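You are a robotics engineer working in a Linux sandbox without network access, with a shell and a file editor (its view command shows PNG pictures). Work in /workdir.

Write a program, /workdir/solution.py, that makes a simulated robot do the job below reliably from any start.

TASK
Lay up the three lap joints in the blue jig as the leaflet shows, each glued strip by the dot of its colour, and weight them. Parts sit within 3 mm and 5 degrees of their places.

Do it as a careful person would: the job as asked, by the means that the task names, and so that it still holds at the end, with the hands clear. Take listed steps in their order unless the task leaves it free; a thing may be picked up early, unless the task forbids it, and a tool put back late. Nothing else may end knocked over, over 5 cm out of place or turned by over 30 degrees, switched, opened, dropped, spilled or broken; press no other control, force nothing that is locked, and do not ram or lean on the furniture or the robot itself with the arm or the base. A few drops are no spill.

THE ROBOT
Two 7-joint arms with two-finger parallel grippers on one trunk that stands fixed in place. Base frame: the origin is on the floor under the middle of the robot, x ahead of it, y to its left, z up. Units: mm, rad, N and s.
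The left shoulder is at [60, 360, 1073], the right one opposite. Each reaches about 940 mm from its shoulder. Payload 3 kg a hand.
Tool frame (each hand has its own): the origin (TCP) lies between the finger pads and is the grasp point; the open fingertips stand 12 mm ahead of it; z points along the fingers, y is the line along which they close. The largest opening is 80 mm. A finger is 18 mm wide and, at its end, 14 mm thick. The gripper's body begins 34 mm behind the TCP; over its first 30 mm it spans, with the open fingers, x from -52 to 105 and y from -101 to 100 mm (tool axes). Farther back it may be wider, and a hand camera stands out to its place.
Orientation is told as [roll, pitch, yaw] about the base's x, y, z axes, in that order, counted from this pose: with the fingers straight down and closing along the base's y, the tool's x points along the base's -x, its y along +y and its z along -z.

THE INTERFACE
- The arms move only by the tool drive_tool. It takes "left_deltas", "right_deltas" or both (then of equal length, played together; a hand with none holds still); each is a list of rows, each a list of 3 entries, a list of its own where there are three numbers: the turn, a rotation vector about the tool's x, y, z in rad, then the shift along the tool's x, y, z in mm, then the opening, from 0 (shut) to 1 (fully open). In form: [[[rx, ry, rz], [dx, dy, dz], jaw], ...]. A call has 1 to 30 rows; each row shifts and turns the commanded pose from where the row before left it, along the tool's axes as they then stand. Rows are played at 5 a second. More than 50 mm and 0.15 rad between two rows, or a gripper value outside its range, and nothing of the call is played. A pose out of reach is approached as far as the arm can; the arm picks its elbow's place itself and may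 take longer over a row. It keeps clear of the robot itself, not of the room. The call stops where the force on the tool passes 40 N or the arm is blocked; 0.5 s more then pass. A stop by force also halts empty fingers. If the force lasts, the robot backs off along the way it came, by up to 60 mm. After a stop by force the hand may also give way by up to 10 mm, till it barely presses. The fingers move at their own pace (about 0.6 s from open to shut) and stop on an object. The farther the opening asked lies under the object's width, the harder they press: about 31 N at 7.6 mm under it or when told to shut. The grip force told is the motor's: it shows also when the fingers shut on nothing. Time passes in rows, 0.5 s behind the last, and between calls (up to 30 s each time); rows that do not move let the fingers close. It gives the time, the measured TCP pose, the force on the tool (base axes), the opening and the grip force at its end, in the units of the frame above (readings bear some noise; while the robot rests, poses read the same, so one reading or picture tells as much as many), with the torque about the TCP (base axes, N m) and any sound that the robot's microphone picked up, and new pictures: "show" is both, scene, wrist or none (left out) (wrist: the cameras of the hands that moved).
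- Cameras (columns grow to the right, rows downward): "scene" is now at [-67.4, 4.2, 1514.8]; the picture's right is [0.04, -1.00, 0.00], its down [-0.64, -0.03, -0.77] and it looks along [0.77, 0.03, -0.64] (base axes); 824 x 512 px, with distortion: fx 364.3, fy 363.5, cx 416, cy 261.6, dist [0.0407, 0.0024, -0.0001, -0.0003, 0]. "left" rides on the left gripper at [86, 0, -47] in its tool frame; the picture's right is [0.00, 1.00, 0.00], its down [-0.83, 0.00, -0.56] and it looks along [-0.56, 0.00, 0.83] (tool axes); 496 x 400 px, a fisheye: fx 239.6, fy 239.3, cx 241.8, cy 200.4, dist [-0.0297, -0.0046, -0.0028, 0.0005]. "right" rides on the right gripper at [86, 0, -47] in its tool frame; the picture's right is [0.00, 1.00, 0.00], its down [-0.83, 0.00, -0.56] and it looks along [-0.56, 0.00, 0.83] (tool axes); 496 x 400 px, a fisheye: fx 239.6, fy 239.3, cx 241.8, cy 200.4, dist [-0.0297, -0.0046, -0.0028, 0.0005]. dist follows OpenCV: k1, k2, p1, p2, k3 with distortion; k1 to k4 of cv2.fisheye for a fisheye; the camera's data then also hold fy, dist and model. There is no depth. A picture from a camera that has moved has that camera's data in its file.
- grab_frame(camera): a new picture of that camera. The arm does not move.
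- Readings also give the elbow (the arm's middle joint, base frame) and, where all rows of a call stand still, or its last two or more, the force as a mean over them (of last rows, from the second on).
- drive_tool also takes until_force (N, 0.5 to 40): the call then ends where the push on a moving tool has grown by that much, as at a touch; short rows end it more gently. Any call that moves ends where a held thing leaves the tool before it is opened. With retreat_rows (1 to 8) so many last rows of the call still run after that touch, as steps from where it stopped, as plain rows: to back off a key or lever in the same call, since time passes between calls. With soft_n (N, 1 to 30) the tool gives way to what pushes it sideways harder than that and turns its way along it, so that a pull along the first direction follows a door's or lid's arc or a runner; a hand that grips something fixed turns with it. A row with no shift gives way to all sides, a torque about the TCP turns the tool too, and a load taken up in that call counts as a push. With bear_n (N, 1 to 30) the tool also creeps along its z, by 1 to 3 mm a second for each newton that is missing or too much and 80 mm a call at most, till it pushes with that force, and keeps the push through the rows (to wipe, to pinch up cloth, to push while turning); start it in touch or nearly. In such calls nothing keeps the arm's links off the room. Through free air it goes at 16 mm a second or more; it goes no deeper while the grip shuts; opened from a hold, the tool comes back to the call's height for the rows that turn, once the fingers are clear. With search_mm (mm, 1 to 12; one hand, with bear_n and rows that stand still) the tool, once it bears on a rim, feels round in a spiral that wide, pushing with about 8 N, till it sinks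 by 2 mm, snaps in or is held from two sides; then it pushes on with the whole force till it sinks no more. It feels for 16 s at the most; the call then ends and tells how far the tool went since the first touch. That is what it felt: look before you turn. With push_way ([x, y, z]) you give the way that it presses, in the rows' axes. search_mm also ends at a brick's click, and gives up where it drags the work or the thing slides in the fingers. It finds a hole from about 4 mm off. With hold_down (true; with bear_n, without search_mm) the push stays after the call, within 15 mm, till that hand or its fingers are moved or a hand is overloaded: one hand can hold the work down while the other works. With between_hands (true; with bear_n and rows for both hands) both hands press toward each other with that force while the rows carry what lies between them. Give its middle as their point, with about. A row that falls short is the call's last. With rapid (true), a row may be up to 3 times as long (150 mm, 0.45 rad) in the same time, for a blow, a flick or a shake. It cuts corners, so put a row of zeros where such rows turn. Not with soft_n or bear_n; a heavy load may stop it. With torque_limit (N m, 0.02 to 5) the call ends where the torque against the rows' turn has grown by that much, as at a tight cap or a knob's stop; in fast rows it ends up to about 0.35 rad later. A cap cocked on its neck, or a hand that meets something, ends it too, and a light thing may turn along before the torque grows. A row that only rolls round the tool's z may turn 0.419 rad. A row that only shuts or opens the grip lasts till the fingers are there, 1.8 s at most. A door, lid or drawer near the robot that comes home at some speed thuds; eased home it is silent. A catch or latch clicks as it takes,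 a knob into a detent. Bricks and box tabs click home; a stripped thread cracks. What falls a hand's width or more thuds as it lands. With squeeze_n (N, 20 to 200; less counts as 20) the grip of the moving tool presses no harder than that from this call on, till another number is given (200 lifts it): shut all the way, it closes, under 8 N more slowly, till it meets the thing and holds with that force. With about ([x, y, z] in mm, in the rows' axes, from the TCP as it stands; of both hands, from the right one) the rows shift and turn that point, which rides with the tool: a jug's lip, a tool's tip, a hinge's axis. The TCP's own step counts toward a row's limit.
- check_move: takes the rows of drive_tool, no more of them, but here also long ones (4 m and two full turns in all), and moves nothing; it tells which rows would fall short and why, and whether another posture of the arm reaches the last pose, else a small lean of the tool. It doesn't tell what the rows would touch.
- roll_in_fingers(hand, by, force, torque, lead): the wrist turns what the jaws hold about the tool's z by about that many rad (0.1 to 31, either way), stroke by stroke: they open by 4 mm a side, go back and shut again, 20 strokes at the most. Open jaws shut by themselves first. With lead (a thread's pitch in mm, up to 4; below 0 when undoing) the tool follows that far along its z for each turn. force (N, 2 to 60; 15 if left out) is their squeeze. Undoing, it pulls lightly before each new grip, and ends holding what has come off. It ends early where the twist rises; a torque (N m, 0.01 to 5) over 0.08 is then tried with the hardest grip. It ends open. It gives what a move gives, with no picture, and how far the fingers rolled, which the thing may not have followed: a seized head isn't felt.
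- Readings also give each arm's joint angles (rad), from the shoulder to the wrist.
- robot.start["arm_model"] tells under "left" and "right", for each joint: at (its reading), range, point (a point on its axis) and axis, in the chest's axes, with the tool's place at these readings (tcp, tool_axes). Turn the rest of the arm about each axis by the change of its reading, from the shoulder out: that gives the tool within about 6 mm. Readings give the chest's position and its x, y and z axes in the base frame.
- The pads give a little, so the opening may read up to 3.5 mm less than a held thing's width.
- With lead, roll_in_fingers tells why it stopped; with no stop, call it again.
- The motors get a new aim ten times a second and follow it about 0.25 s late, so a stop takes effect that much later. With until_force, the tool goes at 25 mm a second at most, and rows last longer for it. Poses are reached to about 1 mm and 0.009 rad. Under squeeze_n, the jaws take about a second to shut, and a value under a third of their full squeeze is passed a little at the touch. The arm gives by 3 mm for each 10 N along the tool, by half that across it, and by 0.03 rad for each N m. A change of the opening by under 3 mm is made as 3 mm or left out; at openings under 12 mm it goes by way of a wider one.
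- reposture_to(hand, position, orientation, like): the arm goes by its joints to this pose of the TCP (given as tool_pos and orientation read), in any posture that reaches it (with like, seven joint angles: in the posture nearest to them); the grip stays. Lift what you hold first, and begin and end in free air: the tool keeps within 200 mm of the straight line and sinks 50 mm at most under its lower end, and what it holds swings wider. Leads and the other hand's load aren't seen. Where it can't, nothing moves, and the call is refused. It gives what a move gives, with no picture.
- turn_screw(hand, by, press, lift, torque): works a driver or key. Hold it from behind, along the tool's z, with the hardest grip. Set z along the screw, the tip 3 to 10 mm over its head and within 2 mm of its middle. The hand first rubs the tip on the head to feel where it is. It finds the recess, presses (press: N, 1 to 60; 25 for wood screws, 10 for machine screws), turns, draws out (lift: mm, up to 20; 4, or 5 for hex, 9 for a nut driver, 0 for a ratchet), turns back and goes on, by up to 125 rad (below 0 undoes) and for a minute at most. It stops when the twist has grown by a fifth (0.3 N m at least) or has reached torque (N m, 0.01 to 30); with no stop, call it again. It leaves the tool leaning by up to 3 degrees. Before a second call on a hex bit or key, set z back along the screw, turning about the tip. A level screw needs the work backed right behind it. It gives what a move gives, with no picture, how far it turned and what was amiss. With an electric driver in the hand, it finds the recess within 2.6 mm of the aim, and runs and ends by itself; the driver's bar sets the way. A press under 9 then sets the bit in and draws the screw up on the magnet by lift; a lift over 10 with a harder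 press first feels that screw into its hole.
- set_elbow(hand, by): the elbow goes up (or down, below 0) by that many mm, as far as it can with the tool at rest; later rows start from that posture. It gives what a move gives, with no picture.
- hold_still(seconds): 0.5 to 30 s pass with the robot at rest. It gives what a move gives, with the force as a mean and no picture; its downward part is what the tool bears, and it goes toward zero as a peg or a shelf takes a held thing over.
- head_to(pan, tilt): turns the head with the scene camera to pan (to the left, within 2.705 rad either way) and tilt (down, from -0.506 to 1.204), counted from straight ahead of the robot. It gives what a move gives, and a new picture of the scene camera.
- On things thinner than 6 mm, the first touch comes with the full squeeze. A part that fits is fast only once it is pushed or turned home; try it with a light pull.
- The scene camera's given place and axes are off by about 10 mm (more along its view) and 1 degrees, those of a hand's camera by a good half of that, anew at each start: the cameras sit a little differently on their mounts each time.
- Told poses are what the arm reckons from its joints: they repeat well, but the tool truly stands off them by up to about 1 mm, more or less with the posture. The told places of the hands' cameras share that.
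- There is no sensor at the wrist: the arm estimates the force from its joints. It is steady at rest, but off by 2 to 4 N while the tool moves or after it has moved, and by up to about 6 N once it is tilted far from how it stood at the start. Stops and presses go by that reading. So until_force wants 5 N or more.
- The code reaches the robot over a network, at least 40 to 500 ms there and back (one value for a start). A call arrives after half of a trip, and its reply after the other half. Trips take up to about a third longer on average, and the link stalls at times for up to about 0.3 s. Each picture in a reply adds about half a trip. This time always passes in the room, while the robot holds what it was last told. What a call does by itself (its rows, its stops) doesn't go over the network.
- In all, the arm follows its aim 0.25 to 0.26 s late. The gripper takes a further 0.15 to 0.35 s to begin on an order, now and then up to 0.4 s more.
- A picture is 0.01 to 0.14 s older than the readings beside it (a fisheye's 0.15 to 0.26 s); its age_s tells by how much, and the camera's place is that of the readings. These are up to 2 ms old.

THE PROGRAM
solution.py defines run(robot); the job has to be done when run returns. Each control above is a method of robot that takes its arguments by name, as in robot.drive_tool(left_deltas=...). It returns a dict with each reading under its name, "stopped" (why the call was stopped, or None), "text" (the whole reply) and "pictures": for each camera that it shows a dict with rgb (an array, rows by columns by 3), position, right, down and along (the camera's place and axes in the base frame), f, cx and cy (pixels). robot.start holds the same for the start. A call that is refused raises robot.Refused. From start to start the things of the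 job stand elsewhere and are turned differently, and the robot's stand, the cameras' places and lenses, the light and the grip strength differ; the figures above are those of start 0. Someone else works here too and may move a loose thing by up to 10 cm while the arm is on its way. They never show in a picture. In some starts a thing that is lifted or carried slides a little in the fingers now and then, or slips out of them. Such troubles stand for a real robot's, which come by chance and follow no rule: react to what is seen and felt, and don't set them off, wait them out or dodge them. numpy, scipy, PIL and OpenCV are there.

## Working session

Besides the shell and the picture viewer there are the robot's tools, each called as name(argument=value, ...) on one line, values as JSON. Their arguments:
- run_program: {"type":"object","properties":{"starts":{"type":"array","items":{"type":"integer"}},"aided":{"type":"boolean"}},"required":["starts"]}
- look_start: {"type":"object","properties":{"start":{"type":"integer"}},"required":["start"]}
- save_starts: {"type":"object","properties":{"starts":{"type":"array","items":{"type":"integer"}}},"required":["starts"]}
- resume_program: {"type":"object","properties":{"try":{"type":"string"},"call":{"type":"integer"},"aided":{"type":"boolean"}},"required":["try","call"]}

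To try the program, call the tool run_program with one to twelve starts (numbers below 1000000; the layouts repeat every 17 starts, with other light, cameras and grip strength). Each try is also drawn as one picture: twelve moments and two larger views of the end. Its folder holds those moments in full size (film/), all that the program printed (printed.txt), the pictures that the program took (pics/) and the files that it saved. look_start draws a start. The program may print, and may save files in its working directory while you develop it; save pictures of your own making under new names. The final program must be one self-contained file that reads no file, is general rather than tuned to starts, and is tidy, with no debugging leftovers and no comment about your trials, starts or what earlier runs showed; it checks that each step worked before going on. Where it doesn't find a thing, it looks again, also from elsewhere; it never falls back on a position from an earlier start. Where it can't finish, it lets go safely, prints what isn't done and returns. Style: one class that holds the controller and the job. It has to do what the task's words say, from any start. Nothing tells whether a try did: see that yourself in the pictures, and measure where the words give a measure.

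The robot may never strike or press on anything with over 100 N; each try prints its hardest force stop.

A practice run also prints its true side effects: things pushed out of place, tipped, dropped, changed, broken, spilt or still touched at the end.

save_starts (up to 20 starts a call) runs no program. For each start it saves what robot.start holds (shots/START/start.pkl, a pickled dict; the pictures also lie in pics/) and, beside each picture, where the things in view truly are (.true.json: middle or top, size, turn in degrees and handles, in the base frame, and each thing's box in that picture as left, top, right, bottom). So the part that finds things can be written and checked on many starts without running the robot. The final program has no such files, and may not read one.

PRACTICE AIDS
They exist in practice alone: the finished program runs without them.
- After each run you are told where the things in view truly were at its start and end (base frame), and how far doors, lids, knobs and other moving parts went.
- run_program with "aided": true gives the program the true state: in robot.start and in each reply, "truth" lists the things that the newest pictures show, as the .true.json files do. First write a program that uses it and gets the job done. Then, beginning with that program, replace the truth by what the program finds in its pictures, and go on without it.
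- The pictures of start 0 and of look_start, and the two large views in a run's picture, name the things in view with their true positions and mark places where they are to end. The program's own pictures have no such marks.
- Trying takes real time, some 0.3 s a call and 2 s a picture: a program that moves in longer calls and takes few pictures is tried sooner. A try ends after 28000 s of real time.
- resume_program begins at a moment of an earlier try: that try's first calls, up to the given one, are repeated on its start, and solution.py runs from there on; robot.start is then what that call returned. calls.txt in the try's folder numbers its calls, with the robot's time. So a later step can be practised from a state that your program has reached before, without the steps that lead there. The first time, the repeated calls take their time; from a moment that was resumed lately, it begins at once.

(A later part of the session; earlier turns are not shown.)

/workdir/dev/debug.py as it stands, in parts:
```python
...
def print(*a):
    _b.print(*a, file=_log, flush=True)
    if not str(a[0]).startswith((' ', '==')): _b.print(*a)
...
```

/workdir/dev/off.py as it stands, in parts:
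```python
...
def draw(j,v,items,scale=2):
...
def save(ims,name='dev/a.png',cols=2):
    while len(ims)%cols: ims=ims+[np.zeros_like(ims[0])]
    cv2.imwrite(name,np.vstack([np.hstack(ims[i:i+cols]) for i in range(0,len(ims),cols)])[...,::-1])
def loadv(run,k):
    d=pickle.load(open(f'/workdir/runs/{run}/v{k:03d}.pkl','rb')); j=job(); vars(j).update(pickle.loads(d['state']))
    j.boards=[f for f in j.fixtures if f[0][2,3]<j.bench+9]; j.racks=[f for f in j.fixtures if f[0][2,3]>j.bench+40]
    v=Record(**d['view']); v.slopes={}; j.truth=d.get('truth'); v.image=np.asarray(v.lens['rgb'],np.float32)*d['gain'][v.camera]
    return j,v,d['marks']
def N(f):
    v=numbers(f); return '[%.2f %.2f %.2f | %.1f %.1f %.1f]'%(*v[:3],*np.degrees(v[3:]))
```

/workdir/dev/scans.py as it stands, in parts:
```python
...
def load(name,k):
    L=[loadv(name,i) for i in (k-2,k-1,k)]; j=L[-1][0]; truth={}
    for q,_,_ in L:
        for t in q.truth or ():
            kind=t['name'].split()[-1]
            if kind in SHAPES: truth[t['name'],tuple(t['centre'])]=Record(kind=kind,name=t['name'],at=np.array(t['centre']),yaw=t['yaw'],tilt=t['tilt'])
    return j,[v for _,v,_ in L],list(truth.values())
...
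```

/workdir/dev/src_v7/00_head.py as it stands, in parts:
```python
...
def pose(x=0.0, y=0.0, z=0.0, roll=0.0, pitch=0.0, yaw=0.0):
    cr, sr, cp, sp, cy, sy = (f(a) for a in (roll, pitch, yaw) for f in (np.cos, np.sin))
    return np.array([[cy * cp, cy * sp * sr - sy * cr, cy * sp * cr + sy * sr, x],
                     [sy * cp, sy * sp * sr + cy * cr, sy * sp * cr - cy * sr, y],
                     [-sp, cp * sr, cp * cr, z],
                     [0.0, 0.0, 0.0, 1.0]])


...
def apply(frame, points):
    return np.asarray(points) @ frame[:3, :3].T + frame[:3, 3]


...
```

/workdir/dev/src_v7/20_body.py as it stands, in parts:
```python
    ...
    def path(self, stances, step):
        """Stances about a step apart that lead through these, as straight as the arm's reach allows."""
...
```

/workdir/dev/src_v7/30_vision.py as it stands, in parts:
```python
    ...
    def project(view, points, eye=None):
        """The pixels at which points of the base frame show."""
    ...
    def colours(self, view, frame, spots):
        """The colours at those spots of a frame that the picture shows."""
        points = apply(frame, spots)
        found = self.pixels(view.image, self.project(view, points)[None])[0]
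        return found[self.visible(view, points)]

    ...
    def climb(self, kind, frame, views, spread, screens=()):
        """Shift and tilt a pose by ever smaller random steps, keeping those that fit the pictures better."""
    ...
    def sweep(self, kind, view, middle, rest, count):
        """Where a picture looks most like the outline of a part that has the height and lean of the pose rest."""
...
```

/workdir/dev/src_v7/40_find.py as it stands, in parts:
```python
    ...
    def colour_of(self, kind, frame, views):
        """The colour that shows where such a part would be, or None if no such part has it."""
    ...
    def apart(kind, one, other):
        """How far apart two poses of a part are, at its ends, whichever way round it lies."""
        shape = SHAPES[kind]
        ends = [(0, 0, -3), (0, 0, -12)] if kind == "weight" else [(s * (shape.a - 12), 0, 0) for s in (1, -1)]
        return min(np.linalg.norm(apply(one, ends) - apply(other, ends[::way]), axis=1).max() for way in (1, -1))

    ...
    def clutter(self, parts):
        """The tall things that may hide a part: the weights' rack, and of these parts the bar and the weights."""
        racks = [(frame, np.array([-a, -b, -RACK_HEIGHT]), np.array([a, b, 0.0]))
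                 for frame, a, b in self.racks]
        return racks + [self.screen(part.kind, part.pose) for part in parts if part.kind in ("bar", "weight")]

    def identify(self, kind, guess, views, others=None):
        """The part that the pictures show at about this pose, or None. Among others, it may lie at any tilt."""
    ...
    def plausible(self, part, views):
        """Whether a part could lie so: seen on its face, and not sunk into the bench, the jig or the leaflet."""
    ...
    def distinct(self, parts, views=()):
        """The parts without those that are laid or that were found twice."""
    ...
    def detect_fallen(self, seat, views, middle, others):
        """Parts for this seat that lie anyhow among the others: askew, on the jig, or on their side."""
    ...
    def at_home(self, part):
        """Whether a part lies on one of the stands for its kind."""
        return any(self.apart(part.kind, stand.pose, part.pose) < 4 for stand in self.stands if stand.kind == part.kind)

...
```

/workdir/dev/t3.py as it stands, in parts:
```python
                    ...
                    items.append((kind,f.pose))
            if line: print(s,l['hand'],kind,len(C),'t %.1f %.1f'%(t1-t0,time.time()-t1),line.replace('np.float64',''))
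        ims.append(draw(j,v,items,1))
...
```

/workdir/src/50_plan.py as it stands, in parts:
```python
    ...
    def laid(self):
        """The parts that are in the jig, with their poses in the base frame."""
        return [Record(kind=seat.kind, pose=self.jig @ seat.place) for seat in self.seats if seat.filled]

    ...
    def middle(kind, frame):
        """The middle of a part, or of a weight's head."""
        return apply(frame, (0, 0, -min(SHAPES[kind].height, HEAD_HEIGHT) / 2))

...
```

View /workdir/dev/a.png

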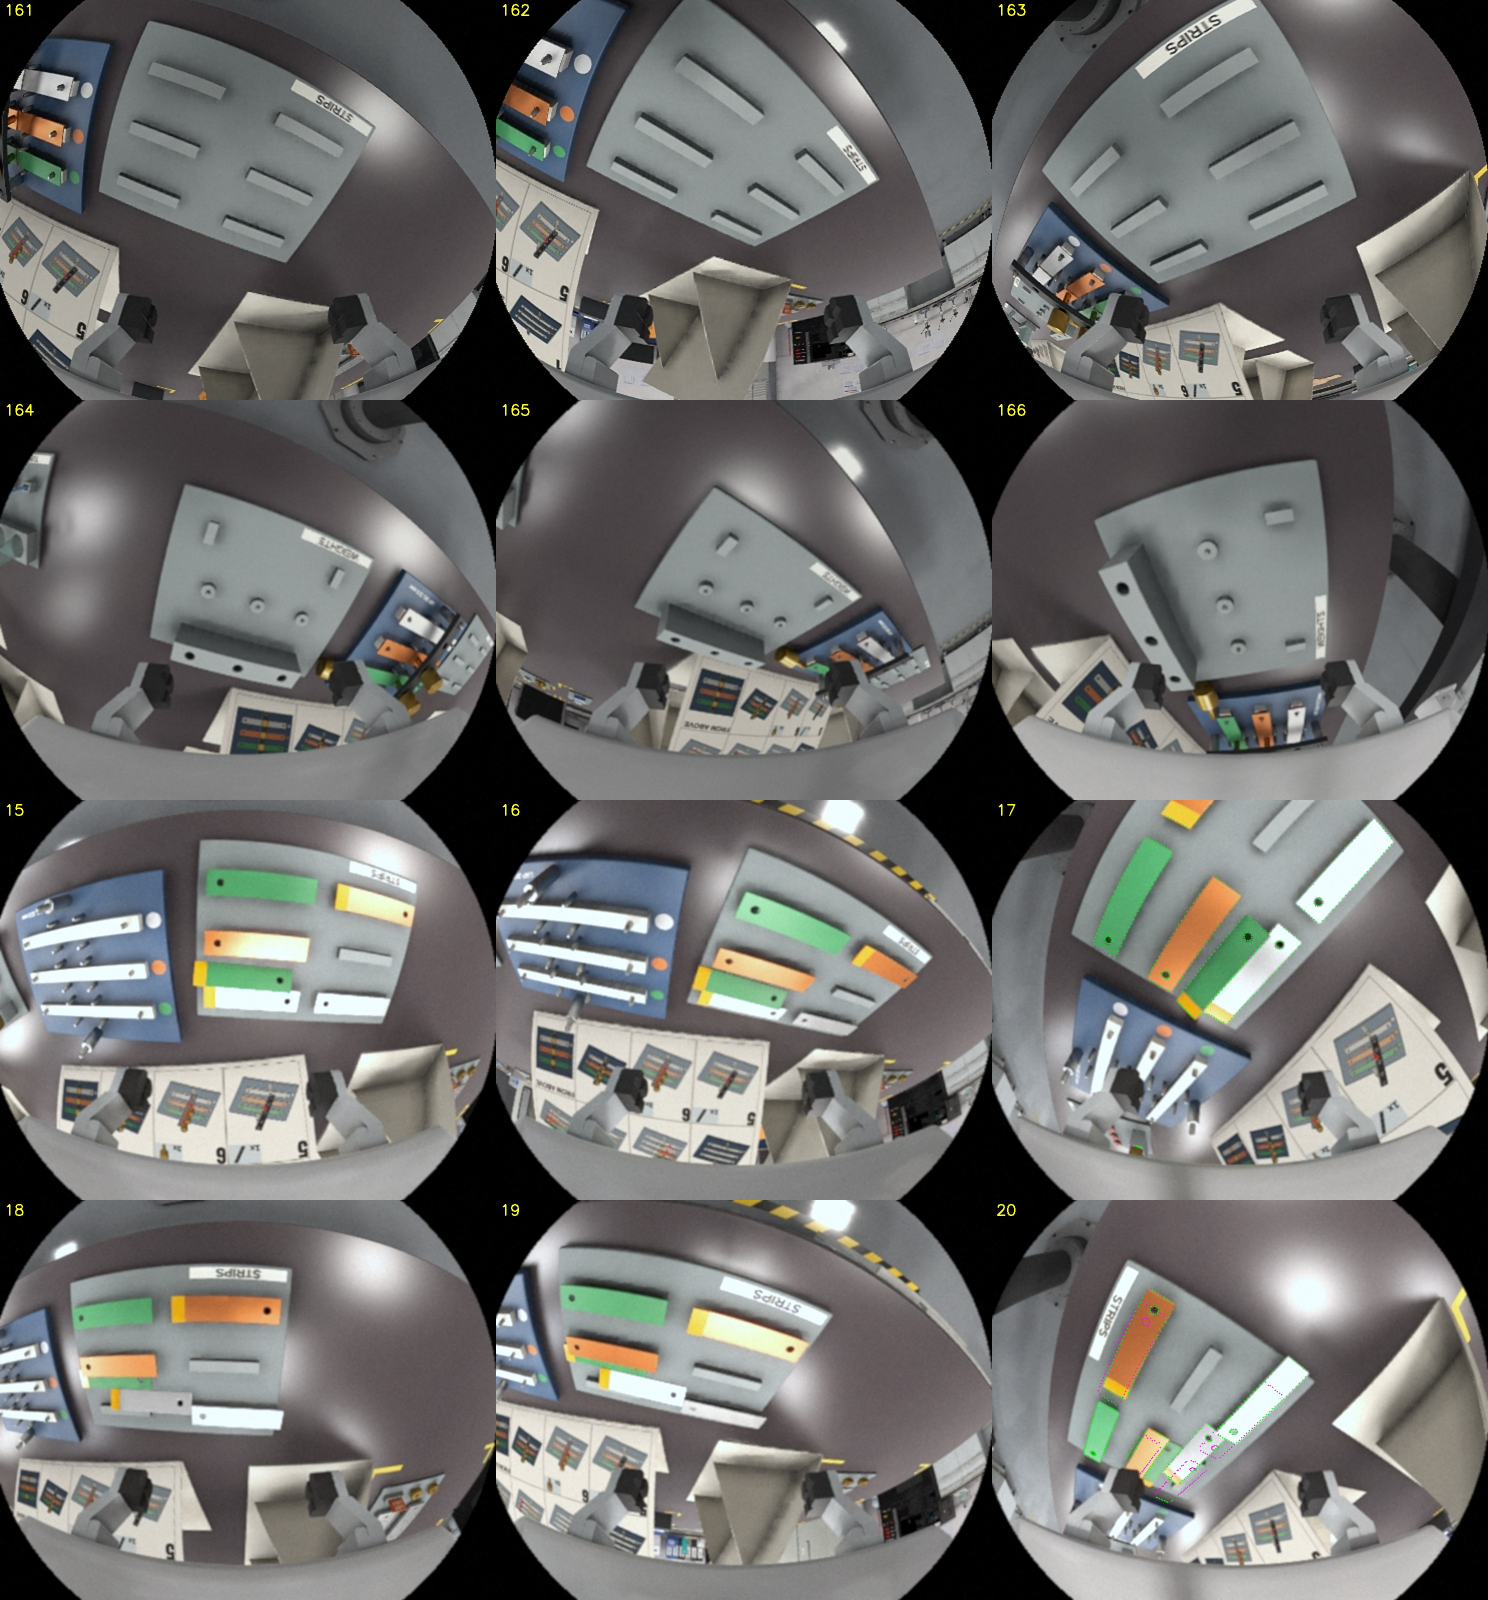

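```bash
cd /workdir; sed -n 288,301p runs/037_start303/log.txt | sed 's/ sp .*\] / /' | cut -c1-200; echo; sed -n 346,362p runs/037_start306/log.txt | sed 's/ sp .*\] / /' | cut -c1-200; echo;  grep -n "== LAY weight on the green" -A60 runs/037_start303/log.txt | grep "detect\|TRUE\|weight None\|TAKE\|plan\|DRAG" | cut -c1-200; echo; grep -n "== LAY glued green" -A45 runs/037_start304/log.txt | grep "detect\|TRUE\|strip \|TAKE\|plan\|DRAG" | grep -v fit | cut -c1-200 | head -14
```

```text
      disc None False [761.29 -188.08 832.62 | 0.0 0.0 0.8] sup 1.00 True
      TRUE spacer disc [761.0, -188.0, 831.0] yaw -49.0 tilt 0 [830.0, 833.0] in jig [138.  51. -24.]
  TAKE right cost 33.9 grip [0.00 0.00 9.70 | 0.0 -0.0 0.0] spins 276 174 part [761.29 -188.08 832.80 | 0.0 -0.0 0.8]
   t451.9 r [744.50 -212.90 959.50 | 0.4 0.2 57.3] miss [-0.4  0.  -0.8  7.   3.   0. ] F [-1.1, 0.1, 1.3] w 79.9  
   t457.2 r [761.20 -188.40 927.80 | -0.3 0.2 -83.5] miss [-0.1 -0.3 -0.5 -5.   3.  -4.7] F [-2.2, -0.3, -0.6] w 32.7  
    v61 fit disc [761.06 -188.27 832.49 | 0.0 0.0 0.8] d [-0.24 -0.18 -0.31 | 0.0 0.0 0.0] sup 1.00 [1. 1.]
   t461.5 r [761.10 -188.00 865.10 | 0.2 0.1 -83.3] miss [-0.2  0.1 -0.2 -4.7  2.  -1.7] F [-1.6, 1.1, -0.3] w 32.7  
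    v62 fit disc [761.37 -188.36 832.24 | 0.0 0.0 0.8] d [0.31 -0.10 -0.56 | 0.0 0.0 -0.0] sup 0.95 [0.9 1. ]
   t463.9 r [761.30 -187.90 852.20 | 0.2 0.1 -83.3] miss [ 0.   0.2 -1.1 -4.7  2.  -1.7] F [-2.2, 0.8, 0.3] w 32.7  
   t466.2 r [761.30 -187.60 841.90 | 0.1 0.1 -83.3] miss [ 0.   0.5  2.6 -6.7  2.  -1.7] F [-3.4, -0.1, 4.8] w 33.2  
   t467.5 r [761.30 -187.90 841.90 | 0.1 -0.1 -83.3] miss [0. 0. 0. 0. 0. 0.] F [-1.2, 0.4, 0.6] w 30.0 NOT THERE stopped in row 1 (right hand): the force on the tool passed its limit at 40 N (the rea
   t468.4 r [761.20 -187.90 841.90 | 0.1 -0.0 -83.4] miss [-0.1  0.   0.   0.   2.  -1. ] F [-1.6, 0.6, -0.4] w 32.7  
   t470.3 r [761.00 -187.80 881.90 | 0.1 -0.1 -83.3] miss [-0.3  0.1  0.   0.   0.   0. ] F [-0.4, 0.2, -0.5] w 32.7  
  TAKE FAILED

      strip green False [671.95 277.12 847.42 | 0.0 0.0 -94.0] sup 1.00 True
      disc None False [725.17 -164.14 840.43 | 0.0 0.0 0.1] sup 0.96 True
      TRUE glued aluminium strip [716.0, 188.0, 843.0] yaw -60.0 tilt 175 [837.0, 849.0] in jig [-138.    6.  -11.]
      TRUE spacer disc [725.0, -164.0, 839.0] yaw -68.0 tilt 0 [838.0, 841.0] in jig [214.  14. -15.]
  TAKE right cost 40.6 grip [0.00 0.00 9.70 | 0.0 -0.0 0.0] spins 312 174 part [725.17 -164.14 840.76 | 0.0 -0.0 0.1]
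   t782.6 r [723.50 -166.50 958.70 | 0.1 0.1 57.1] miss [-0.3 -0.4 -1.6  2.   2.  -3. ] F [-0.5, 0.8, 0.9] w 79.6  
   t786.8 r [725.80 -164.30 927.00 | 0.0 0.1 -48.4] miss [ 0.6 -0.2 -1.3  0.   2.  -8.7] F [0.1, 1.8, 2.1] w 33.5  
    v83 fit disc [725.10 -164.11 840.61 | 0.0 0.0 0.1] d [-0.06 0.03 -0.15 | 0.0 0.0 -0.0] sup 1.00 [1. 1.]
   t790.5 r [724.60 -164.00 872.60 | 0.0 0.2 -47.8] miss [ 0.4  0.1 -1.7  0.   3.  -6.5] F [-0.1, 0.5, 2.5] w 33.5  
    v84 fit disc [725.21 -163.99 840.75 | 0.0 0.0 0.1] d [0.10 0.11 -0.01 | 0.0 0.0 0.0] sup 1.00 [1. 1.]
   t792.4 r [725.60 -164.00 861.60 | 0.0 0.2 -47.8] miss [ 0.4  0.1 -1.7  0.   3.  -6.5] F [-0.2, 1.7, 2.0] w 33.5  
   t794.6 r [725.80 -163.50 850.10 | 0.0 0.1 -47.8] miss [ 0.6  0.6  1.8  0.   2.  -6.5] F [-1.6, 0.2, 8.3] w 33.5  
   t795.7 r [726.10 -163.60 850.70 | 0.0 -0.0 -47.9] miss [0. 0. 0. 0. 0. 0.] F [-0.9, 1.3, 4.0] w 22.6 NOT THERE stopped in row 1 (right hand): the force on the tool passed its limit at 40 N (the rea
  taken
   t797.1 r [726.10 -163.80 871.00 | 0.0 -0.0 -47.9] miss [ 0.  -0.2 -0.7  0.   0.   0. ] F [-0.9, 0.4, 1.0] w 0.0  
   t801.3 r [710.80 -31.10 889.50 | -0.1 0.1 84.3] miss [ 0.4 -0.2 -0.4 -2.   1.   3. ] F [-0.6, 0.4, 1.5] w 0.0  
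      truth spacer disc [761.0, -32.0, 855.0] 27.0 0 [854.0, 857.0]

622-  TAKE right cost 0.0 grip [0.00 0.00 -14.00 | 0.0 -0.0 0.0] spins 42 156 part [793.80 -373.12 905.53 | 0.0 0.0 0.0]
641-  detect [ 778.12 -217.99] v127 23.4s lacking ['weight on the green joint', 'weight on the orange joint', 'weight on the silver joint']
642-      TRUE plunger weight [778.0, -169.0, 849.0] yaw 81.0 tilt 99 [830.0, 869.0] in jig [119.  68.  -5.]
646-  detect [ 793.8  -373.12] v130 22.6s lacking ['weight on the green joint', 'weight on the orange joint', 'weight on the silver joint']
647-      TRUE plunger weight [778.0, -169.0, 849.0] yaw 81.0 tilt 99 [830.0, 869.0] in jig [119.  68.  -5.]
651-  detect [ 778.12 -217.99] v133 28.1s lacking ['weight on the green joint', 'weight on the orange joint', 'weight on the silver joint']
652-      TRUE plunger weight [778.0, -169.0, 849.0] yaw 81.0 tilt 99 [830.0, 869.0] in jig [119.  68.  -5.]
656-  detect [ 793.8  -373.12] v136 27.0s lacking ['weight on the green joint', 'weight on the orange joint', 'weight on the silver joint']
657-      TRUE plunger weight [778.0, -169.0, 849.0] yaw 81.0 tilt 99 [830.0, 869.0] in jig [119.  68.  -5.]
662-  detect [710.13 239.59] v139 19.7s lacking []
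663-      weight None False [789.94 429.84 911.80 | -17.8 -62.0 84.3] sup 0.81 False
664-      TRUE plunger weight [778.0, -169.0, 849.0] yaw 81.0 tilt 99 [830.0, 869.0] in jig [119.  68.  -5.]
665-   plan aside 7.6s
666-  TAKE left cost 2.6 grip [-0.52 0.00 -12.62 | 0.0 -10.0 0.0] spins 222 42 part [789.94 429.84 911.80 | -17.8 -62.0 84.3]
670-  TAKE FAILED
675-  detect [789.94 429.84] v143 21.5s lacking ['weight on the green joint', 'weight on the orange joint', 'weight on the silver joint']
676-      TRUE plunger weight [778.0, -169.0, 849.0] yaw 81.0 tilt 99 [830.0, 869.0] in jig [119.  68.  -5.]
680-  detect [789.94 429.84] v146 22.6s lacking []
681-      weight None False [972.27 598.09 849.59 | 177.7 50.4 175.9] sup 0.79 False

50-   plan direct 4.1s
51-  TAKE left cost 6.6 grip [31.18 -0.00 5.78 | 0.0 -10.0 180.0] spins 0 0 part [696.02 228.42 848.38 | 0.0 -0.0 86.6]
70-  detect [734.16  86.38] v17 10.4s lacking []
71-      strip green True [722.18 95.51 844.60 | -28.7 0.3 85.0] sup 0.97 False
72-      TRUE glued laminate strip [722.0, 96.0, 845.0] yaw -95.0 tilt 26 [838.0, 852.0] in jig [-196.   12.   -9.]
73-   !!no plan direct 4.3s
74-   !!no plan aside 4.4s
75-  DRAG [ -1. 156.   0.] left [722.18 95.51 858.40 | 0.0 -0.0 -5.0] part [722.18 95.51 846.40 | -28.7 0.3 85.0]
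86-  detect [721.44 251.5 ] v20 15.5s lacking ['glued green strip']
87-      strip silver False [756.23 254.23 849.32 | 0.0 0.0 -93.0] sup 1.00 True
88-      strip orange True [640.28 243.29 848.21 | 0.0 0.0 88.2] sup 1.00 True
89-      strip green False [636.41 122.88 848.04 | 0.0 0.0 -91.8] sup 1.00 True
90-      strip silver True [738.57 154.78 845.83 | -19.4 -0.2 87.0] sup 0.99 False
91-      strip orange False [694.12 121.33 847.99 | 0.0 0.0 -91.7] sup 0.99 True
```

```bash
cd /workdir/dev; cat > t53.py <<'E'
from t50 import *
run='037_start303'; ks=(125,126,127)
L=[loadv(run,k) for k in ks]; j=L[-1][0]; vs=[l[1] for l in L]
T=[t for t in j.truth if 'weight' in t['name'] and t['tilt']>20][0]; print(T)
seat=next(s for s in j.seats if not s.filled); others=[p for p in j.loose if j.at_home(p)]+j.laid()
spot=np.array([778.,-218.])
ims=[]
best=[]
for v in vs:
    for z,lean in ((15,1.57),(23,1.57),(31,1.57)):
        rest=pose(z=j.bench+z,pitch=lean)
        for n,g in enumerate(j.sweep('bare weight',v,spot,rest,14)):
            if np.linalg.norm(j.middle('weight',g)[:2]-T['centre'][:2])<35:
                p=j.identify('weight',g,vs,others)
                fit=j.fit('bare weight',j.climb('bare weight',g,vs,(4,4,4,.15,.25,0),j.clutter(others)),vs,0.4*np.array((4,4,4,.15,.25,0)),j.clutter(others),(3,2,2))
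                print(n,z,N(g),j.colour_of('weight',g,[v]),p and (round(p.support,2),j.plausible(p,vs)),N(fit.pose),round(fit.support,2),{k:round(x,1) for k,x in fit.shares.items()})
                best.append(fit)
f=max(best,key=lambda f:f.support)
for v in vs:
    im=draw(j,v,[('bare weight',f.pose)],4); c=(j.project(v,np.array(T['centre']))*4).astype(int)
    ims.append(np.pad(im,((250,250),(250,250),(0,0)))[c[1]:c[1]+500,c[0]:c[0]+500])
save(ims,'/workdir/dev/a.png',3)
E
python t53.py | sed 's/np.float64//g' | cut -c1-260
```

```text
{'name': 'plunger weight', 'centre': [778.0, -169.0, 849.0], 'size': [29.0, 29.0, 66.0], 'yaw': 81.0, 'tilt': 99, 'foot_top_z': [830.0, 869.0]}
0 15 [773.50 -201.50 845.30 | 0.0 90.0 -90.0] orange None [778.14 -201.70 842.94 | 178.5 81.1 90.1] 0.67 {0: (0.8), 1: (0.9), 2: (0.3), 3: (0.7), 4: (0.9), 5: (0.5), 6: (0.6)}
4 15 [770.50 -137.00 845.30 | 0.0 90.0 90.0] None None [766.57 -145.67 846.01 | 167.7 81.6 -100.5] 0.54 {0: (0.9), 1: (0.2), 2: (0.8), 3: (0.3), 4: (0.6), 5: (0.4), 6: (0.6)}
0 23 [770.50 -203.00 853.30 | 0.0 90.0 -90.0] orange None [777.84 -201.99 843.46 | 173.4 81.5 84.6] 0.67 {0: (0.8), 1: (0.9), 2: (0.3), 3: (0.7), 4: (0.9), 5: (0.4), 6: (0.6)}
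7 23 [760.00 -140.00 853.30 | 0.0 90.0 90.0] None None [765.28 -144.92 859.04 | 2.0 87.7 93.2] 0.44 {0: (0.3), 1: (0.3), 2: (0.5), 3: (0.4), 4: (0.6), 5: (0.3), 6: (0.7)}
8 23 [752.50 -170.00 853.30 | 0.0 90.0 -90.0] None None [753.44 -171.00 851.14 | 177.5 76.2 89.7] 0.36 {0: (0.6), 1: (0.6), 2: (0.2), 3: (0.2), 4: (0.2), 5: (0.8), 6: (0.1)}
13 23 [793.00 -140.00 853.30 | 0.0 90.0 75.0] None None [792.50 -138.94 852.40 | -20.9 90.0 57.7] 0.44 {0: (0.2), 1: (0.5), 2: (0.2), 3: (0.1), 4: (0.4), 5: (0.6), 6: (1.0)}
0 31 [767.50 -210.50 861.30 | 0.0 90.0 -90.0] orange None [777.89 -201.95 843.39 | 178.9 81.5 90.3] 0.67 {0: (0.8), 1: (0.9), 2: (0.3), 3: (0.7), 4: (0.9), 5: (0.4), 6: (0.6)}
1 31 [757.00 -143.00 861.30 | 0.0 90.0 90.0] None None [754.48 -142.18 867.22 | -22.3 73.0 91.9] 0.43 {0: (0.2), 1: (0.3), 2: (0.7), 3: (0.4), 4: (0.1), 5: (0.6), 6: (0.7)}
6 31 [751.00 -173.00 861.30 | 0.0 90.0 -90.0] None None [753.70 -169.97 849.32 | 177.4 72.3 90.0] 0.35 {0: (0.5), 1: (0.4), 2: (0.2), 3: (0.3), 4: (0.2), 5: (0.7), 6: (0.2)}
2 15 [793.00 -132.50 845.30 | 0.0 90.0 90.0] orange None [797.41 -141.42 836.20 | -164.1 81.1 -93.6] 0.41 {0: (0.2), 1: (0.5), 2: (0.5), 3: (0.2), 4: (0.3), 5: (0.6), 6: (0.5)}
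5 15 [785.50 -198.50 845.30 | 0.0 90.0 -90.0] orange None [778.17 -201.64 842.84 | 174.2 81.0 85.7] 0.67 {0: (0.8), 1: (0.9), 2: (0.3), 3: (0.7), 4: (0.9), 5: (0.5), 6: (0.6)}
2 23 [773.50 -203.00 853.30 | 0.0 90.0 -85.0] orange None [774.04 -210.19 853.13 | -179.2 87.3 95.3] 0.52 {0: (0.4), 1: (0.5), 2: (0.4), 3: (0.2), 4: (0.8), 5: (0.5), 6: (0.7)}
3 23 [785.50 -137.00 853.30 | 0.0 90.0 85.0] None None [792.77 -139.29 853.61 | -15.9 87.7 60.1] 0.4 {0: (0.1), 1: (0.5), 2: (0.2), 3: (0.1), 4: (0.4), 5: (0.5), 6: (0.9)}
9 23 [767.50 -137.00 853.30 | 0.0 90.0 90.0] orange None [765.42 -141.38 840.67 | 178.8 78.0 -78.1] 0.38 {0: (0.6), 1: (0.1), 2: (0.5), 3: (0.2), 4: (0.2), 5: (0.5), 6: (0.4)}
3 31 [766.00 -207.50 861.30 | 0.0 90.0 -80.0] orange None [773.64 -210.87 853.54 | 116.2 85.9 29.9] 0.52 {0: (0.6), 1: (0.5), 2: (0.5), 3: (0.3), 4: (0.8), 5: (0.4), 6: (0.6)}
6 31 [775.00 -141.50 861.30 | 0.0 90.0 85.0] orange None [790.24 -139.92 863.46 | -3.2 81.3 74.7] 0.42 {0: (0.1), 1: (0.5), 2: (0.3), 3: (0.1), 4: (0.6), 5: (0.5), 6: (0.8)}
7 31 [758.50 -143.00 861.30 | 0.0 90.0 90.0] None None [765.09 -144.65 859.24 | -0.3 86.7 92.0] 0.47 {0: (0.3), 1: (0.3), 2: (0.5), 3: (0.4), 4: (0.6), 5: (0.5), 6: (0.7)}
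2 15 [794.50 -132.50 845.30 | 0.0 90.0 80.0] None None [799.30 -144.74 834.40 | -171.4 79.6 -103.9] 0.45 {0: (0.3), 1: (0.5), 2: (0.5), 3: (0.5), 4: (0.3), 5: (0.6), 6: (0.4)}
10 15 [779.50 -198.50 845.30 | 0.0 90.0 -90.0] orange None [778.05 -201.77 843.06 | 178.7 81.3 90.1] 0.67 {0: (0.8), 1: (0.9), 2: (0.3), 3: (0.7), 4: (0.9), 5: (0.5), 6: (0.6)}
13 15 [767.50 -132.50 845.30 | 0.0 90.0 95.0] None None [765.38 -139.24 841.15 | 14.3 85.6 125.3] 0.49 {0: (0.7), 1: (0.1), 2: (0.6), 3: (0.5), 4: (0.3), 5: (0.4), 6: (0.9)}
3 23 [793.00 -138.50 853.30 | 0.0 90.0 75.0] None None [791.65 -139.65 856.75 | -4.2 87.7 74.5] 0.45 {0: (0.2), 1: (0.4), 2: (0.3), 3: (0.2), 4: (0.7), 5: (0.5), 6: (0.9)}
4 23 [766.00 -137.00 853.30 | 0.0 90.0 95.0] None None [761.95 -145.23 850.75 | 3.3 74.0 95.1] 0.54 {0: (0.7), 1: (0.1), 2: (0.8), 3: (0.2), 4: (0.5), 5: (0.4), 6: (1.0)}
2 31 [790.00 -144.50 861.30 | 0.0 90.0 75.0] None None [790.91 -139.54 858.57 | -4.0 86.1 75.5] 0.48 {0: (0.1), 1: (0.5), 2: (0.4), 3: (0.1), 4: (0.8), 5: (0.6), 6: (0.9)}
6 31 [764.50 -144.50 861.30 | 0.0 90.0 95.0] None None [766.57 -145.71 845.85 | 179.9 81.5 -88.0] 0.54 {0: (0.9), 1: (0.2), 2: (0.7), 3: (0.4), 4: (0.6), 5: (0.4), 6: (0.6)}
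```

View /workdir/dev/a.png

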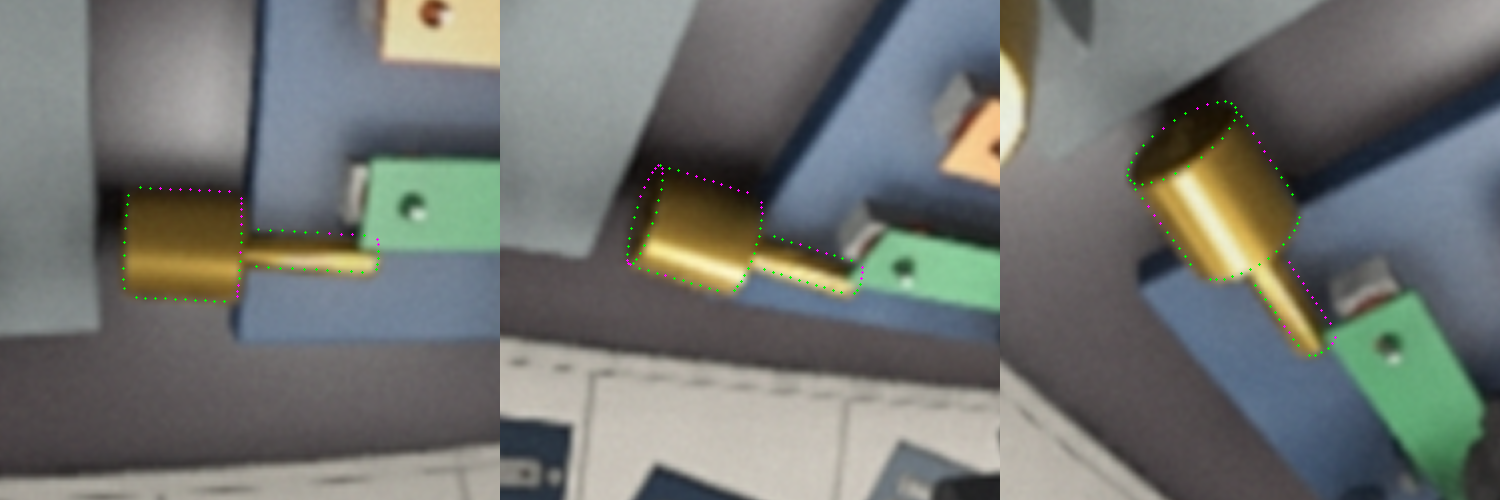

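```bash
cd /workdir/dev; nproc; ls ../runs | sed 's/_start.*//' | uniq -c | tr '\n' ' '; cat > t54.py <<'E'
import os; os.environ['OMP_NUM_THREADS']='1'; os.environ['OPENBLAS_NUM_THREADS']='1'
import off
from off import *
import re
from multiprocessing import Pool
cv2.setNumThreads(1)
off.SEEN=0.55
def scans():
    for run in sorted(glob.glob('/workdir/runs/0*')):
        if not os.path.exists(run+'/log.txt'): continue
        txt=open(run+'/log.txt').read()
        if 'TRUE plunger' not in txt: continue
        for sec in re.split(r'\n(?=== LAY)',txt)[1:]:
            if 'weight' not in sec.split('\n')[0]: continue
            ms=list(re.finditer(r'detect \[\s*(\S+)\s+(\S+?)\s*\] v(\d+)',sec))
            for m in ms[:2]+ms[4:9:2]: yield os.path.basename(run),int(m[3]),(float(m[1]),float(m[2]))
def one(a):
    run,k,spot=a
    try: L=[loadv(run,i) for i in (k-2,k-1,k)]
    except Exception as e: return []
    j=L[-1][0]; vs=[l[1] for l in L]
    if len({v.camera for v in vs})>1: return []
    T={tuple(t['centre']):t for l in L for t in l[0].truth or () if 'weight' in t['name']}
    seat=next((s for s in j.seats if not s.filled and s.kind=='weight'),None)
    if not seat: return []
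    others=[p for p in j.loose if j.at_home(p)]+j.laid(); out=[]
    for p in j.distinct([p for p in j.detect_fallen(seat,vs,np.array(spot),others) if j.plausible(p,vs)],vs):
        if any(o.kind=='weight' and j.apart('weight',o.pose,p.pose)<14 for o in others): continue
        c=apply(p.pose,(0,0,-33)); d=min([np.linalg.norm(c-t) for t in T],default=999)
        pts=[(x,y,-z) for x in (-8,-4,0,4,8) for y in (-8,-4,0,4,8) for z in range(3,28,4)]
        out.append((run,k,d,p.support,p.pose,[j.colours(v,p.pose,pts) for v in vs]))
    return out
if __name__=='__main__':
    S=list(scans()); print(len(S),flush=True)
    with Pool(int(sys.argv[1])) as P: R=sum(P.map(one,S,1),[])
    pickle.dump(R,open('w54.pkl','wb')); print(len(R))
E
timeout 560 python - <<'E'
import sys; sys.argv=['x']
import t54; print(len(list(t54.scans())))
E
```

```text
2
      1 002       1 003       1 004       1 005       1 006      10 007       1 008       1 009       1 010       6 011       4 012      10 013       3 014       4 015       3 016       5 017       4 018      10 019       4 020       1 021       3 022       1 023       1 024       5 025       4 026      12 027      12 028      12 029      12 030       1 031      12 032       1 033       1 034       1 035       1 036       8 037 63
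```

```bash
cd /workdir/dev; time python t54.py 2; cat > t55.py <<'E'
from off import *
R=pickle.load(open('w54.pkl','rb'))
def fill(cols,s=0.35,lo=0.4,hi=0.9):
    c=np.vstack(cols); r,g,b=c.T
    return np.mean((r-b>s*r+4)&(g-b>lo*(r-b))&(g-b<hi*(r-b)))
for run,k,d,sup,p,cols in sorted(R,key=lambda r:(r[2]>8,-r[3])):
    c=np.vstack(cols); r,g,b=c.T
    if d<=8 or sup>0.66 or fill(cols)>0.5: print(run[:3],run[9:],k,'d%.0f'%d,'sup %.2f'%sup,'fill %.2f'%fill(cols),'sat %.2f'%np.median((r-b)/(r+1)),'hue %.2f'%np.median((g-b)/np.maximum(r-b,1)))
E
python t55.py | column -c 200
```

```text
63
228
real	8m32.792s
user	16m27.974s
sys	0m11.582s
bash: column: command not found
```

```bash
cd /workdir/dev; python t55.py | paste - - - 
```

```text
037 304 266 d1 sup 0.96 fill 0.74 sat 0.55 hue 0.75	018 3 152 d2 sup 0.96 fill 0.82 sat 0.59 hue 0.74	026 16 155 d1 sup 0.95 fill 1.00 sat 0.67 hue 0.69
016 0 133 d1 sup 0.95 fill 0.89 sat 0.63 hue 0.71	018 9 141 d0 sup 0.94 fill 0.76 sat 0.58 hue 0.72	037 307 102 d2 sup 0.93 fill 0.96 sat 0.62 hue 0.71
018 8 180 d2 sup 0.93 fill 0.85 sat 0.64 hue 0.71	037 301 147 d2 sup 0.93 fill 1.00 sat 0.65 hue 0.71	018 3 132 d1 sup 0.92 fill 0.80 sat 0.60 hue 0.73
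026 16 168 d1 sup 0.92 fill 0.97 sat 0.64 hue 0.68	037 306 160 d0 sup 0.92 fill 0.95 sat 0.63 hue 0.71	018 10 170 d1 sup 0.91 fill 0.88 sat 0.64 hue 0.70
037 307 107 d2 sup 0.90 fill 0.78 sat 0.61 hue 0.70	037 304 248 d2 sup 0.90 fill 0.93 sat 0.67 hue 0.68	018 10 158 d2 sup 0.88 fill 0.90 sat 0.64 hue 0.71
018 8 192 d2 sup 0.88 fill 1.00 sat 0.66 hue 0.69	037 305 177 d1 sup 0.87 fill 0.87 sat 0.64 hue 0.69	037 300 119 d2 sup 0.87 fill 1.00 sat 0.65 hue 0.69
037 300 138 d2 sup 0.87 fill 1.00 sat 0.66 hue 0.70	037 307 141 d2 sup 0.86 fill 1.00 sat 0.64 hue 0.69	018 3 145 d3 sup 0.86 fill 0.74 sat 0.62 hue 0.71
037 307 126 d3 sup 0.86 fill 0.89 sat 0.67 hue 0.66	018 9 169 d0 sup 0.85 fill 0.75 sat 0.61 hue 0.73	016 6 128 d3 sup 0.85 fill 0.82 sat 0.67 hue 0.68
026 2 111 d2 sup 0.84 fill 0.93 sat 0.64 hue 0.71	016 0 147 d1 sup 0.84 fill 0.82 sat 0.64 hue 0.68	037 306 179 d1 sup 0.84 fill 0.92 sat 0.63 hue 0.69
018 10 170 d4 sup 0.83 fill 0.89 sat 0.66 hue 0.68	018 10 153 d3 sup 0.83 fill 0.78 sat 0.63 hue 0.69	018 9 154 d1 sup 0.83 fill 0.73 sat 0.60 hue 0.73
018 3 164 d1 sup 0.82 fill 0.75 sat 0.61 hue 0.70	016 6 116 d2 sup 0.82 fill 0.80 sat 0.67 hue 0.68	016 1 98 d1 sup 0.82 fill 0.99 sat 0.68 hue 0.65
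016 6 113 d2 sup 0.82 fill 0.94 sat 0.65 hue 0.70	037 302 150 d2 sup 0.80 fill 0.92 sat 0.59 hue 0.73	018 8 206 d1 sup 0.79 fill 0.88 sat 0.63 hue 0.71
018 9 157 d1 sup 0.79 fill 0.86 sat 0.66 hue 0.70	026 15 196 d3 sup 0.79 fill 0.81 sat 0.59 hue 0.74	037 304 260 d3 sup 0.78 fill 0.86 sat 0.68 hue 0.67
018 9 122 d3 sup 0.78 fill 0.86 sat 0.68 hue 0.68	016 1 83 d1 sup 0.78 fill 0.96 sat 0.67 hue 0.66	016 6 101 d2 sup 0.78 fill 0.88 sat 0.67 hue 0.69
016 1 98 d1 sup 0.77 fill 0.82 sat 0.62 hue 0.70	037 300 153 d2 sup 0.76 fill 0.93 sat 0.66 hue 0.67	018 10 158 d6 sup 0.76 fill 0.90 sat 0.66 hue 0.67
018 3 126 d2 sup 0.76 fill 0.83 sat 0.65 hue 0.70	026 15 207 d2 sup 0.75 fill 0.93 sat 0.64 hue 0.73	026 15 193 d3 sup 0.74 fill 0.77 sat 0.59 hue 0.74
018 9 119 d1 sup 0.70 fill 0.87 sat 0.64 hue 0.71	016 6 113 d2 sup 0.70 fill 0.90 sat 0.67 hue 0.68	037 303 127 d1 sup 0.69 fill 0.93 sat 0.66 hue 0.68
037 300 150 d1 sup 0.66 fill 0.86 sat 0.64 hue 0.69	018 3 126 d8 sup 0.65 fill 0.96 sat 0.67 hue 0.70	037 303 130 d4 sup 0.65 fill 0.82 sat 0.63 hue 0.70
018 10 170 d6 sup 0.64 fill 0.64 sat 0.47 hue 0.66	018 10 158 d5 sup 0.64 fill 0.65 sat 0.47 hue 0.66	016 6 128 d2 sup 0.60 fill 0.89 sat 0.65 hue 0.70
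018 10 158 d4 sup 0.59 fill 0.79 sat 0.64 hue 0.66	037 300 153 d6 sup 0.58 fill 0.71 sat 0.59 hue 0.66	037 304 260 d7 sup 0.56 fill 0.90 sat 0.66 hue 0.71
018 9 122 d8 sup 0.56 fill 0.34 sat 0.20 hue 0.68	018 9 157 d7 sup 0.55 fill 0.69 sat 0.64 hue 0.71	037 301 147 d13 sup 0.86 fill 0.99 sat 0.67 hue 0.70
016 6 124 d37 sup 0.85 fill 0.66 sat 0.61 hue 0.65	037 303 139 d628 sup 0.81 fill 0.28 sat 0.15 hue 0.73	037 303 176 d747 sup 0.80 fill 0.95 sat 0.60 hue 0.70
026 15 207 d21 sup 0.80 fill 0.96 sat 0.67 hue 0.70	037 302 150 d17 sup 0.80 fill 0.89 sat 0.65 hue 0.72	037 303 146 d786 sup 0.78 fill 0.00 sat 0.54 hue 0.32
016 6 124 d29 sup 0.77 fill 0.77 sat 0.66 hue 0.64	037 303 183 d675 sup 0.77 fill 0.00 sat 0.57 hue 0.32	037 303 176 d669 sup 0.75 fill 0.00 sat 0.60 hue 0.32
037 302 150 d24 sup 0.74 fill 0.73 sat 0.48 hue 0.73	037 303 183 d746 sup 0.74 fill 0.98 sat 0.61 hue 0.69	037 303 183 d688 sup 0.74 fill 0.00 sat 0.52 hue 0.32
037 303 176 d672 sup 0.74 fill 0.00 sat 0.55 hue 0.32	037 303 183 d688 sup 0.73 fill 0.00 sat 0.59 hue 0.33	037 303 189 d60 sup 0.73 fill 0.13 sat 0.05 hue 0.39
037 307 141 d69 sup 0.73 fill 0.00 sat 0.02 hue 0.31	018 9 122 d133 sup 0.73 fill 0.06 sat 0.04 hue 0.64	037 303 176 d685 sup 0.72 fill 0.00 sat 0.55 hue 0.32
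016 6 124 d45 sup 0.72 fill 0.61 sat 0.60 hue 0.68	037 306 179 d53 sup 0.72 fill 0.46 sat 0.33 hue 0.78	037 300 150 d29 sup 0.72 fill 0.55 sat 0.50 hue 0.71
016 0 147 d36 sup 0.71 fill 0.83 sat 0.64 hue 0.68	037 300 150 d66 sup 0.71 fill 0.44 sat 0.45 hue 0.39	018 9 119 d151 sup 0.70 fill 0.13 sat 0.03 hue 0.64
018 8 180 d44 sup 0.70 fill 0.28 sat 0.26 hue 0.80	037 300 153 d101 sup 0.69 fill 0.05 sat 0.00 hue 0.14	037 306 179 d45 sup 0.69 fill 0.41 sat 0.25 hue 0.72
037 303 176 d678 sup 0.69 fill 0.00 sat 0.34 hue 0.33	018 8 180 d13 sup 0.69 fill 0.86 sat 0.67 hue 0.72	016 0 133 d35 sup 0.68 fill 0.51 sat 0.42 hue 0.73
037 306 179 d37 sup 0.68 fill 0.92 sat 0.63 hue 0.69	037 303 183 d794 sup 0.68 fill 0.84 sat 0.58 hue 0.70	037 303 146 d805 sup 0.68 fill 0.00 sat 0.54 hue 0.32
037 303 127 d37 sup 0.68 fill 0.38 sat 0.08 hue 0.30	026 16 168 d87 sup 0.68 fill 0.42 sat 0.42 hue 0.41	037 303 146 d785 sup 0.68 fill 0.00 sat 0.57 hue 0.32
018 8 180 d59 sup 0.67 fill 0.14 sat 0.07 hue 0.83	018 10 153 d43 sup 0.67 fill 0.25 sat -0.03 hue 0.74	016 6 116 d17 sup 0.67 fill 0.54 sat 0.43 hue 0.66
037 303 146 d794 sup 0.67 fill 0.00 sat 0.52 hue 0.32	037 303 176 d677 sup 0.67 fill 0.00 sat 0.61 hue 0.32	016 6 113 d9 sup 0.67 fill 0.52 sat 0.46 hue 0.73
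018 3 164 d149 sup 0.66 fill 0.36 sat 0.11 hue 0.74	018 8 180 d109 sup 0.66 fill 0.10 sat 0.03 hue 0.60	037 305 151 d147 sup 0.66 fill 0.63 sat 0.45 hue 0.41
037 300 150 d49 sup 0.66 fill 0.52 sat 0.40 hue 0.66	018 8 192 d18 sup 0.65 fill 0.90 sat 0.65 hue 0.69	037 303 183 d728 sup 0.65 fill 0.93 sat 0.60 hue 0.69
018 9 157 d20 sup 0.65 fill 0.66 sat 0.65 hue 0.70	037 300 153 d33 sup 0.64 fill 0.95 sat 0.68 hue 0.66	037 305 151 d32 sup 0.64 fill 0.62 sat 0.52 hue 0.72
018 9 122 d31 sup 0.62 fill 0.58 sat 0.47 hue 0.70	037 307 126 d35 sup 0.62 fill 0.89 sat 0.67 hue 0.66	016 6 124 d54 sup 0.60 fill 0.56 sat 0.54 hue 0.65
016 1 98 d35 sup 0.60 fill 0.99 sat 0.68 hue 0.65	016 1 83 d9 sup 0.60 fill 0.86 sat 0.67 hue 0.66	037 302 150 d21 sup 0.60 fill 0.60 sat 0.50 hue 0.72
018 9 122 d25 sup 0.59 fill 0.85 sat 0.68 hue 0.67	018 9 122 d8 sup 0.59 fill 0.71 sat 0.67 hue 0.65	018 9 169 d90 sup 0.58 fill 0.56 sat 0.46 hue 0.41
016 6 124 d65 sup 0.58 fill 0.56 sat 0.47 hue 0.68	026 16 168 d33 sup 0.58 fill 0.51 sat 0.59 hue 0.40	037 306 179 d31 sup 0.58 fill 0.86 sat 0.62 hue 0.69
016 0 133 d33 sup 0.58 fill 0.64 sat 0.57 hue 0.73	037 302 150 d24 sup 0.57 fill 0.76 sat 0.65 hue 0.71	026 15 196 d9 sup 0.57 fill 0.89 sat 0.64 hue 0.70
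037 305 151 d57 sup 0.57 fill 0.59 sat 0.48 hue 0.72	016 0 147 d34 sup 0.57 fill 0.74 sat 0.61 hue 0.69	016 6 128 d37 sup 0.57 fill 0.80 sat 0.67 hue 0.69
018 10 170 d9 sup 0.57 fill 0.80 sat 0.65 hue 0.65	037 302 150 d31 sup 0.56 fill 0.55 sat 0.44 hue 0.69	037 305 151 d160 sup 0.56 fill 0.71 sat 0.55 hue 0.42
018 10 153 d29 sup 0.56 fill 0.64 sat 0.55 hue 0.70	018 10 170 d28 sup 0.56 fill 0.71 sat 0.62 hue 0.64	018 10 158 d23 sup 0.56 fill 0.77 sat 0.65 hue 0.70
037 307 102 d31 sup 0.56 fill 0.59 sat 0.43 hue 0.70	016 6 124 d38 sup 0.56 fill 0.81 sat 0.60 hue 0.66	018 3 145 d12 sup 0.55 fill 0.57 sat 0.49 hue 0.68
018 8 180 d19 sup 0.55 fill 0.80 sat 0.64 hue 0.71	018 10 158 d25 sup 0.55 fill 0.53 sat 0.41 hue 0.64	
```

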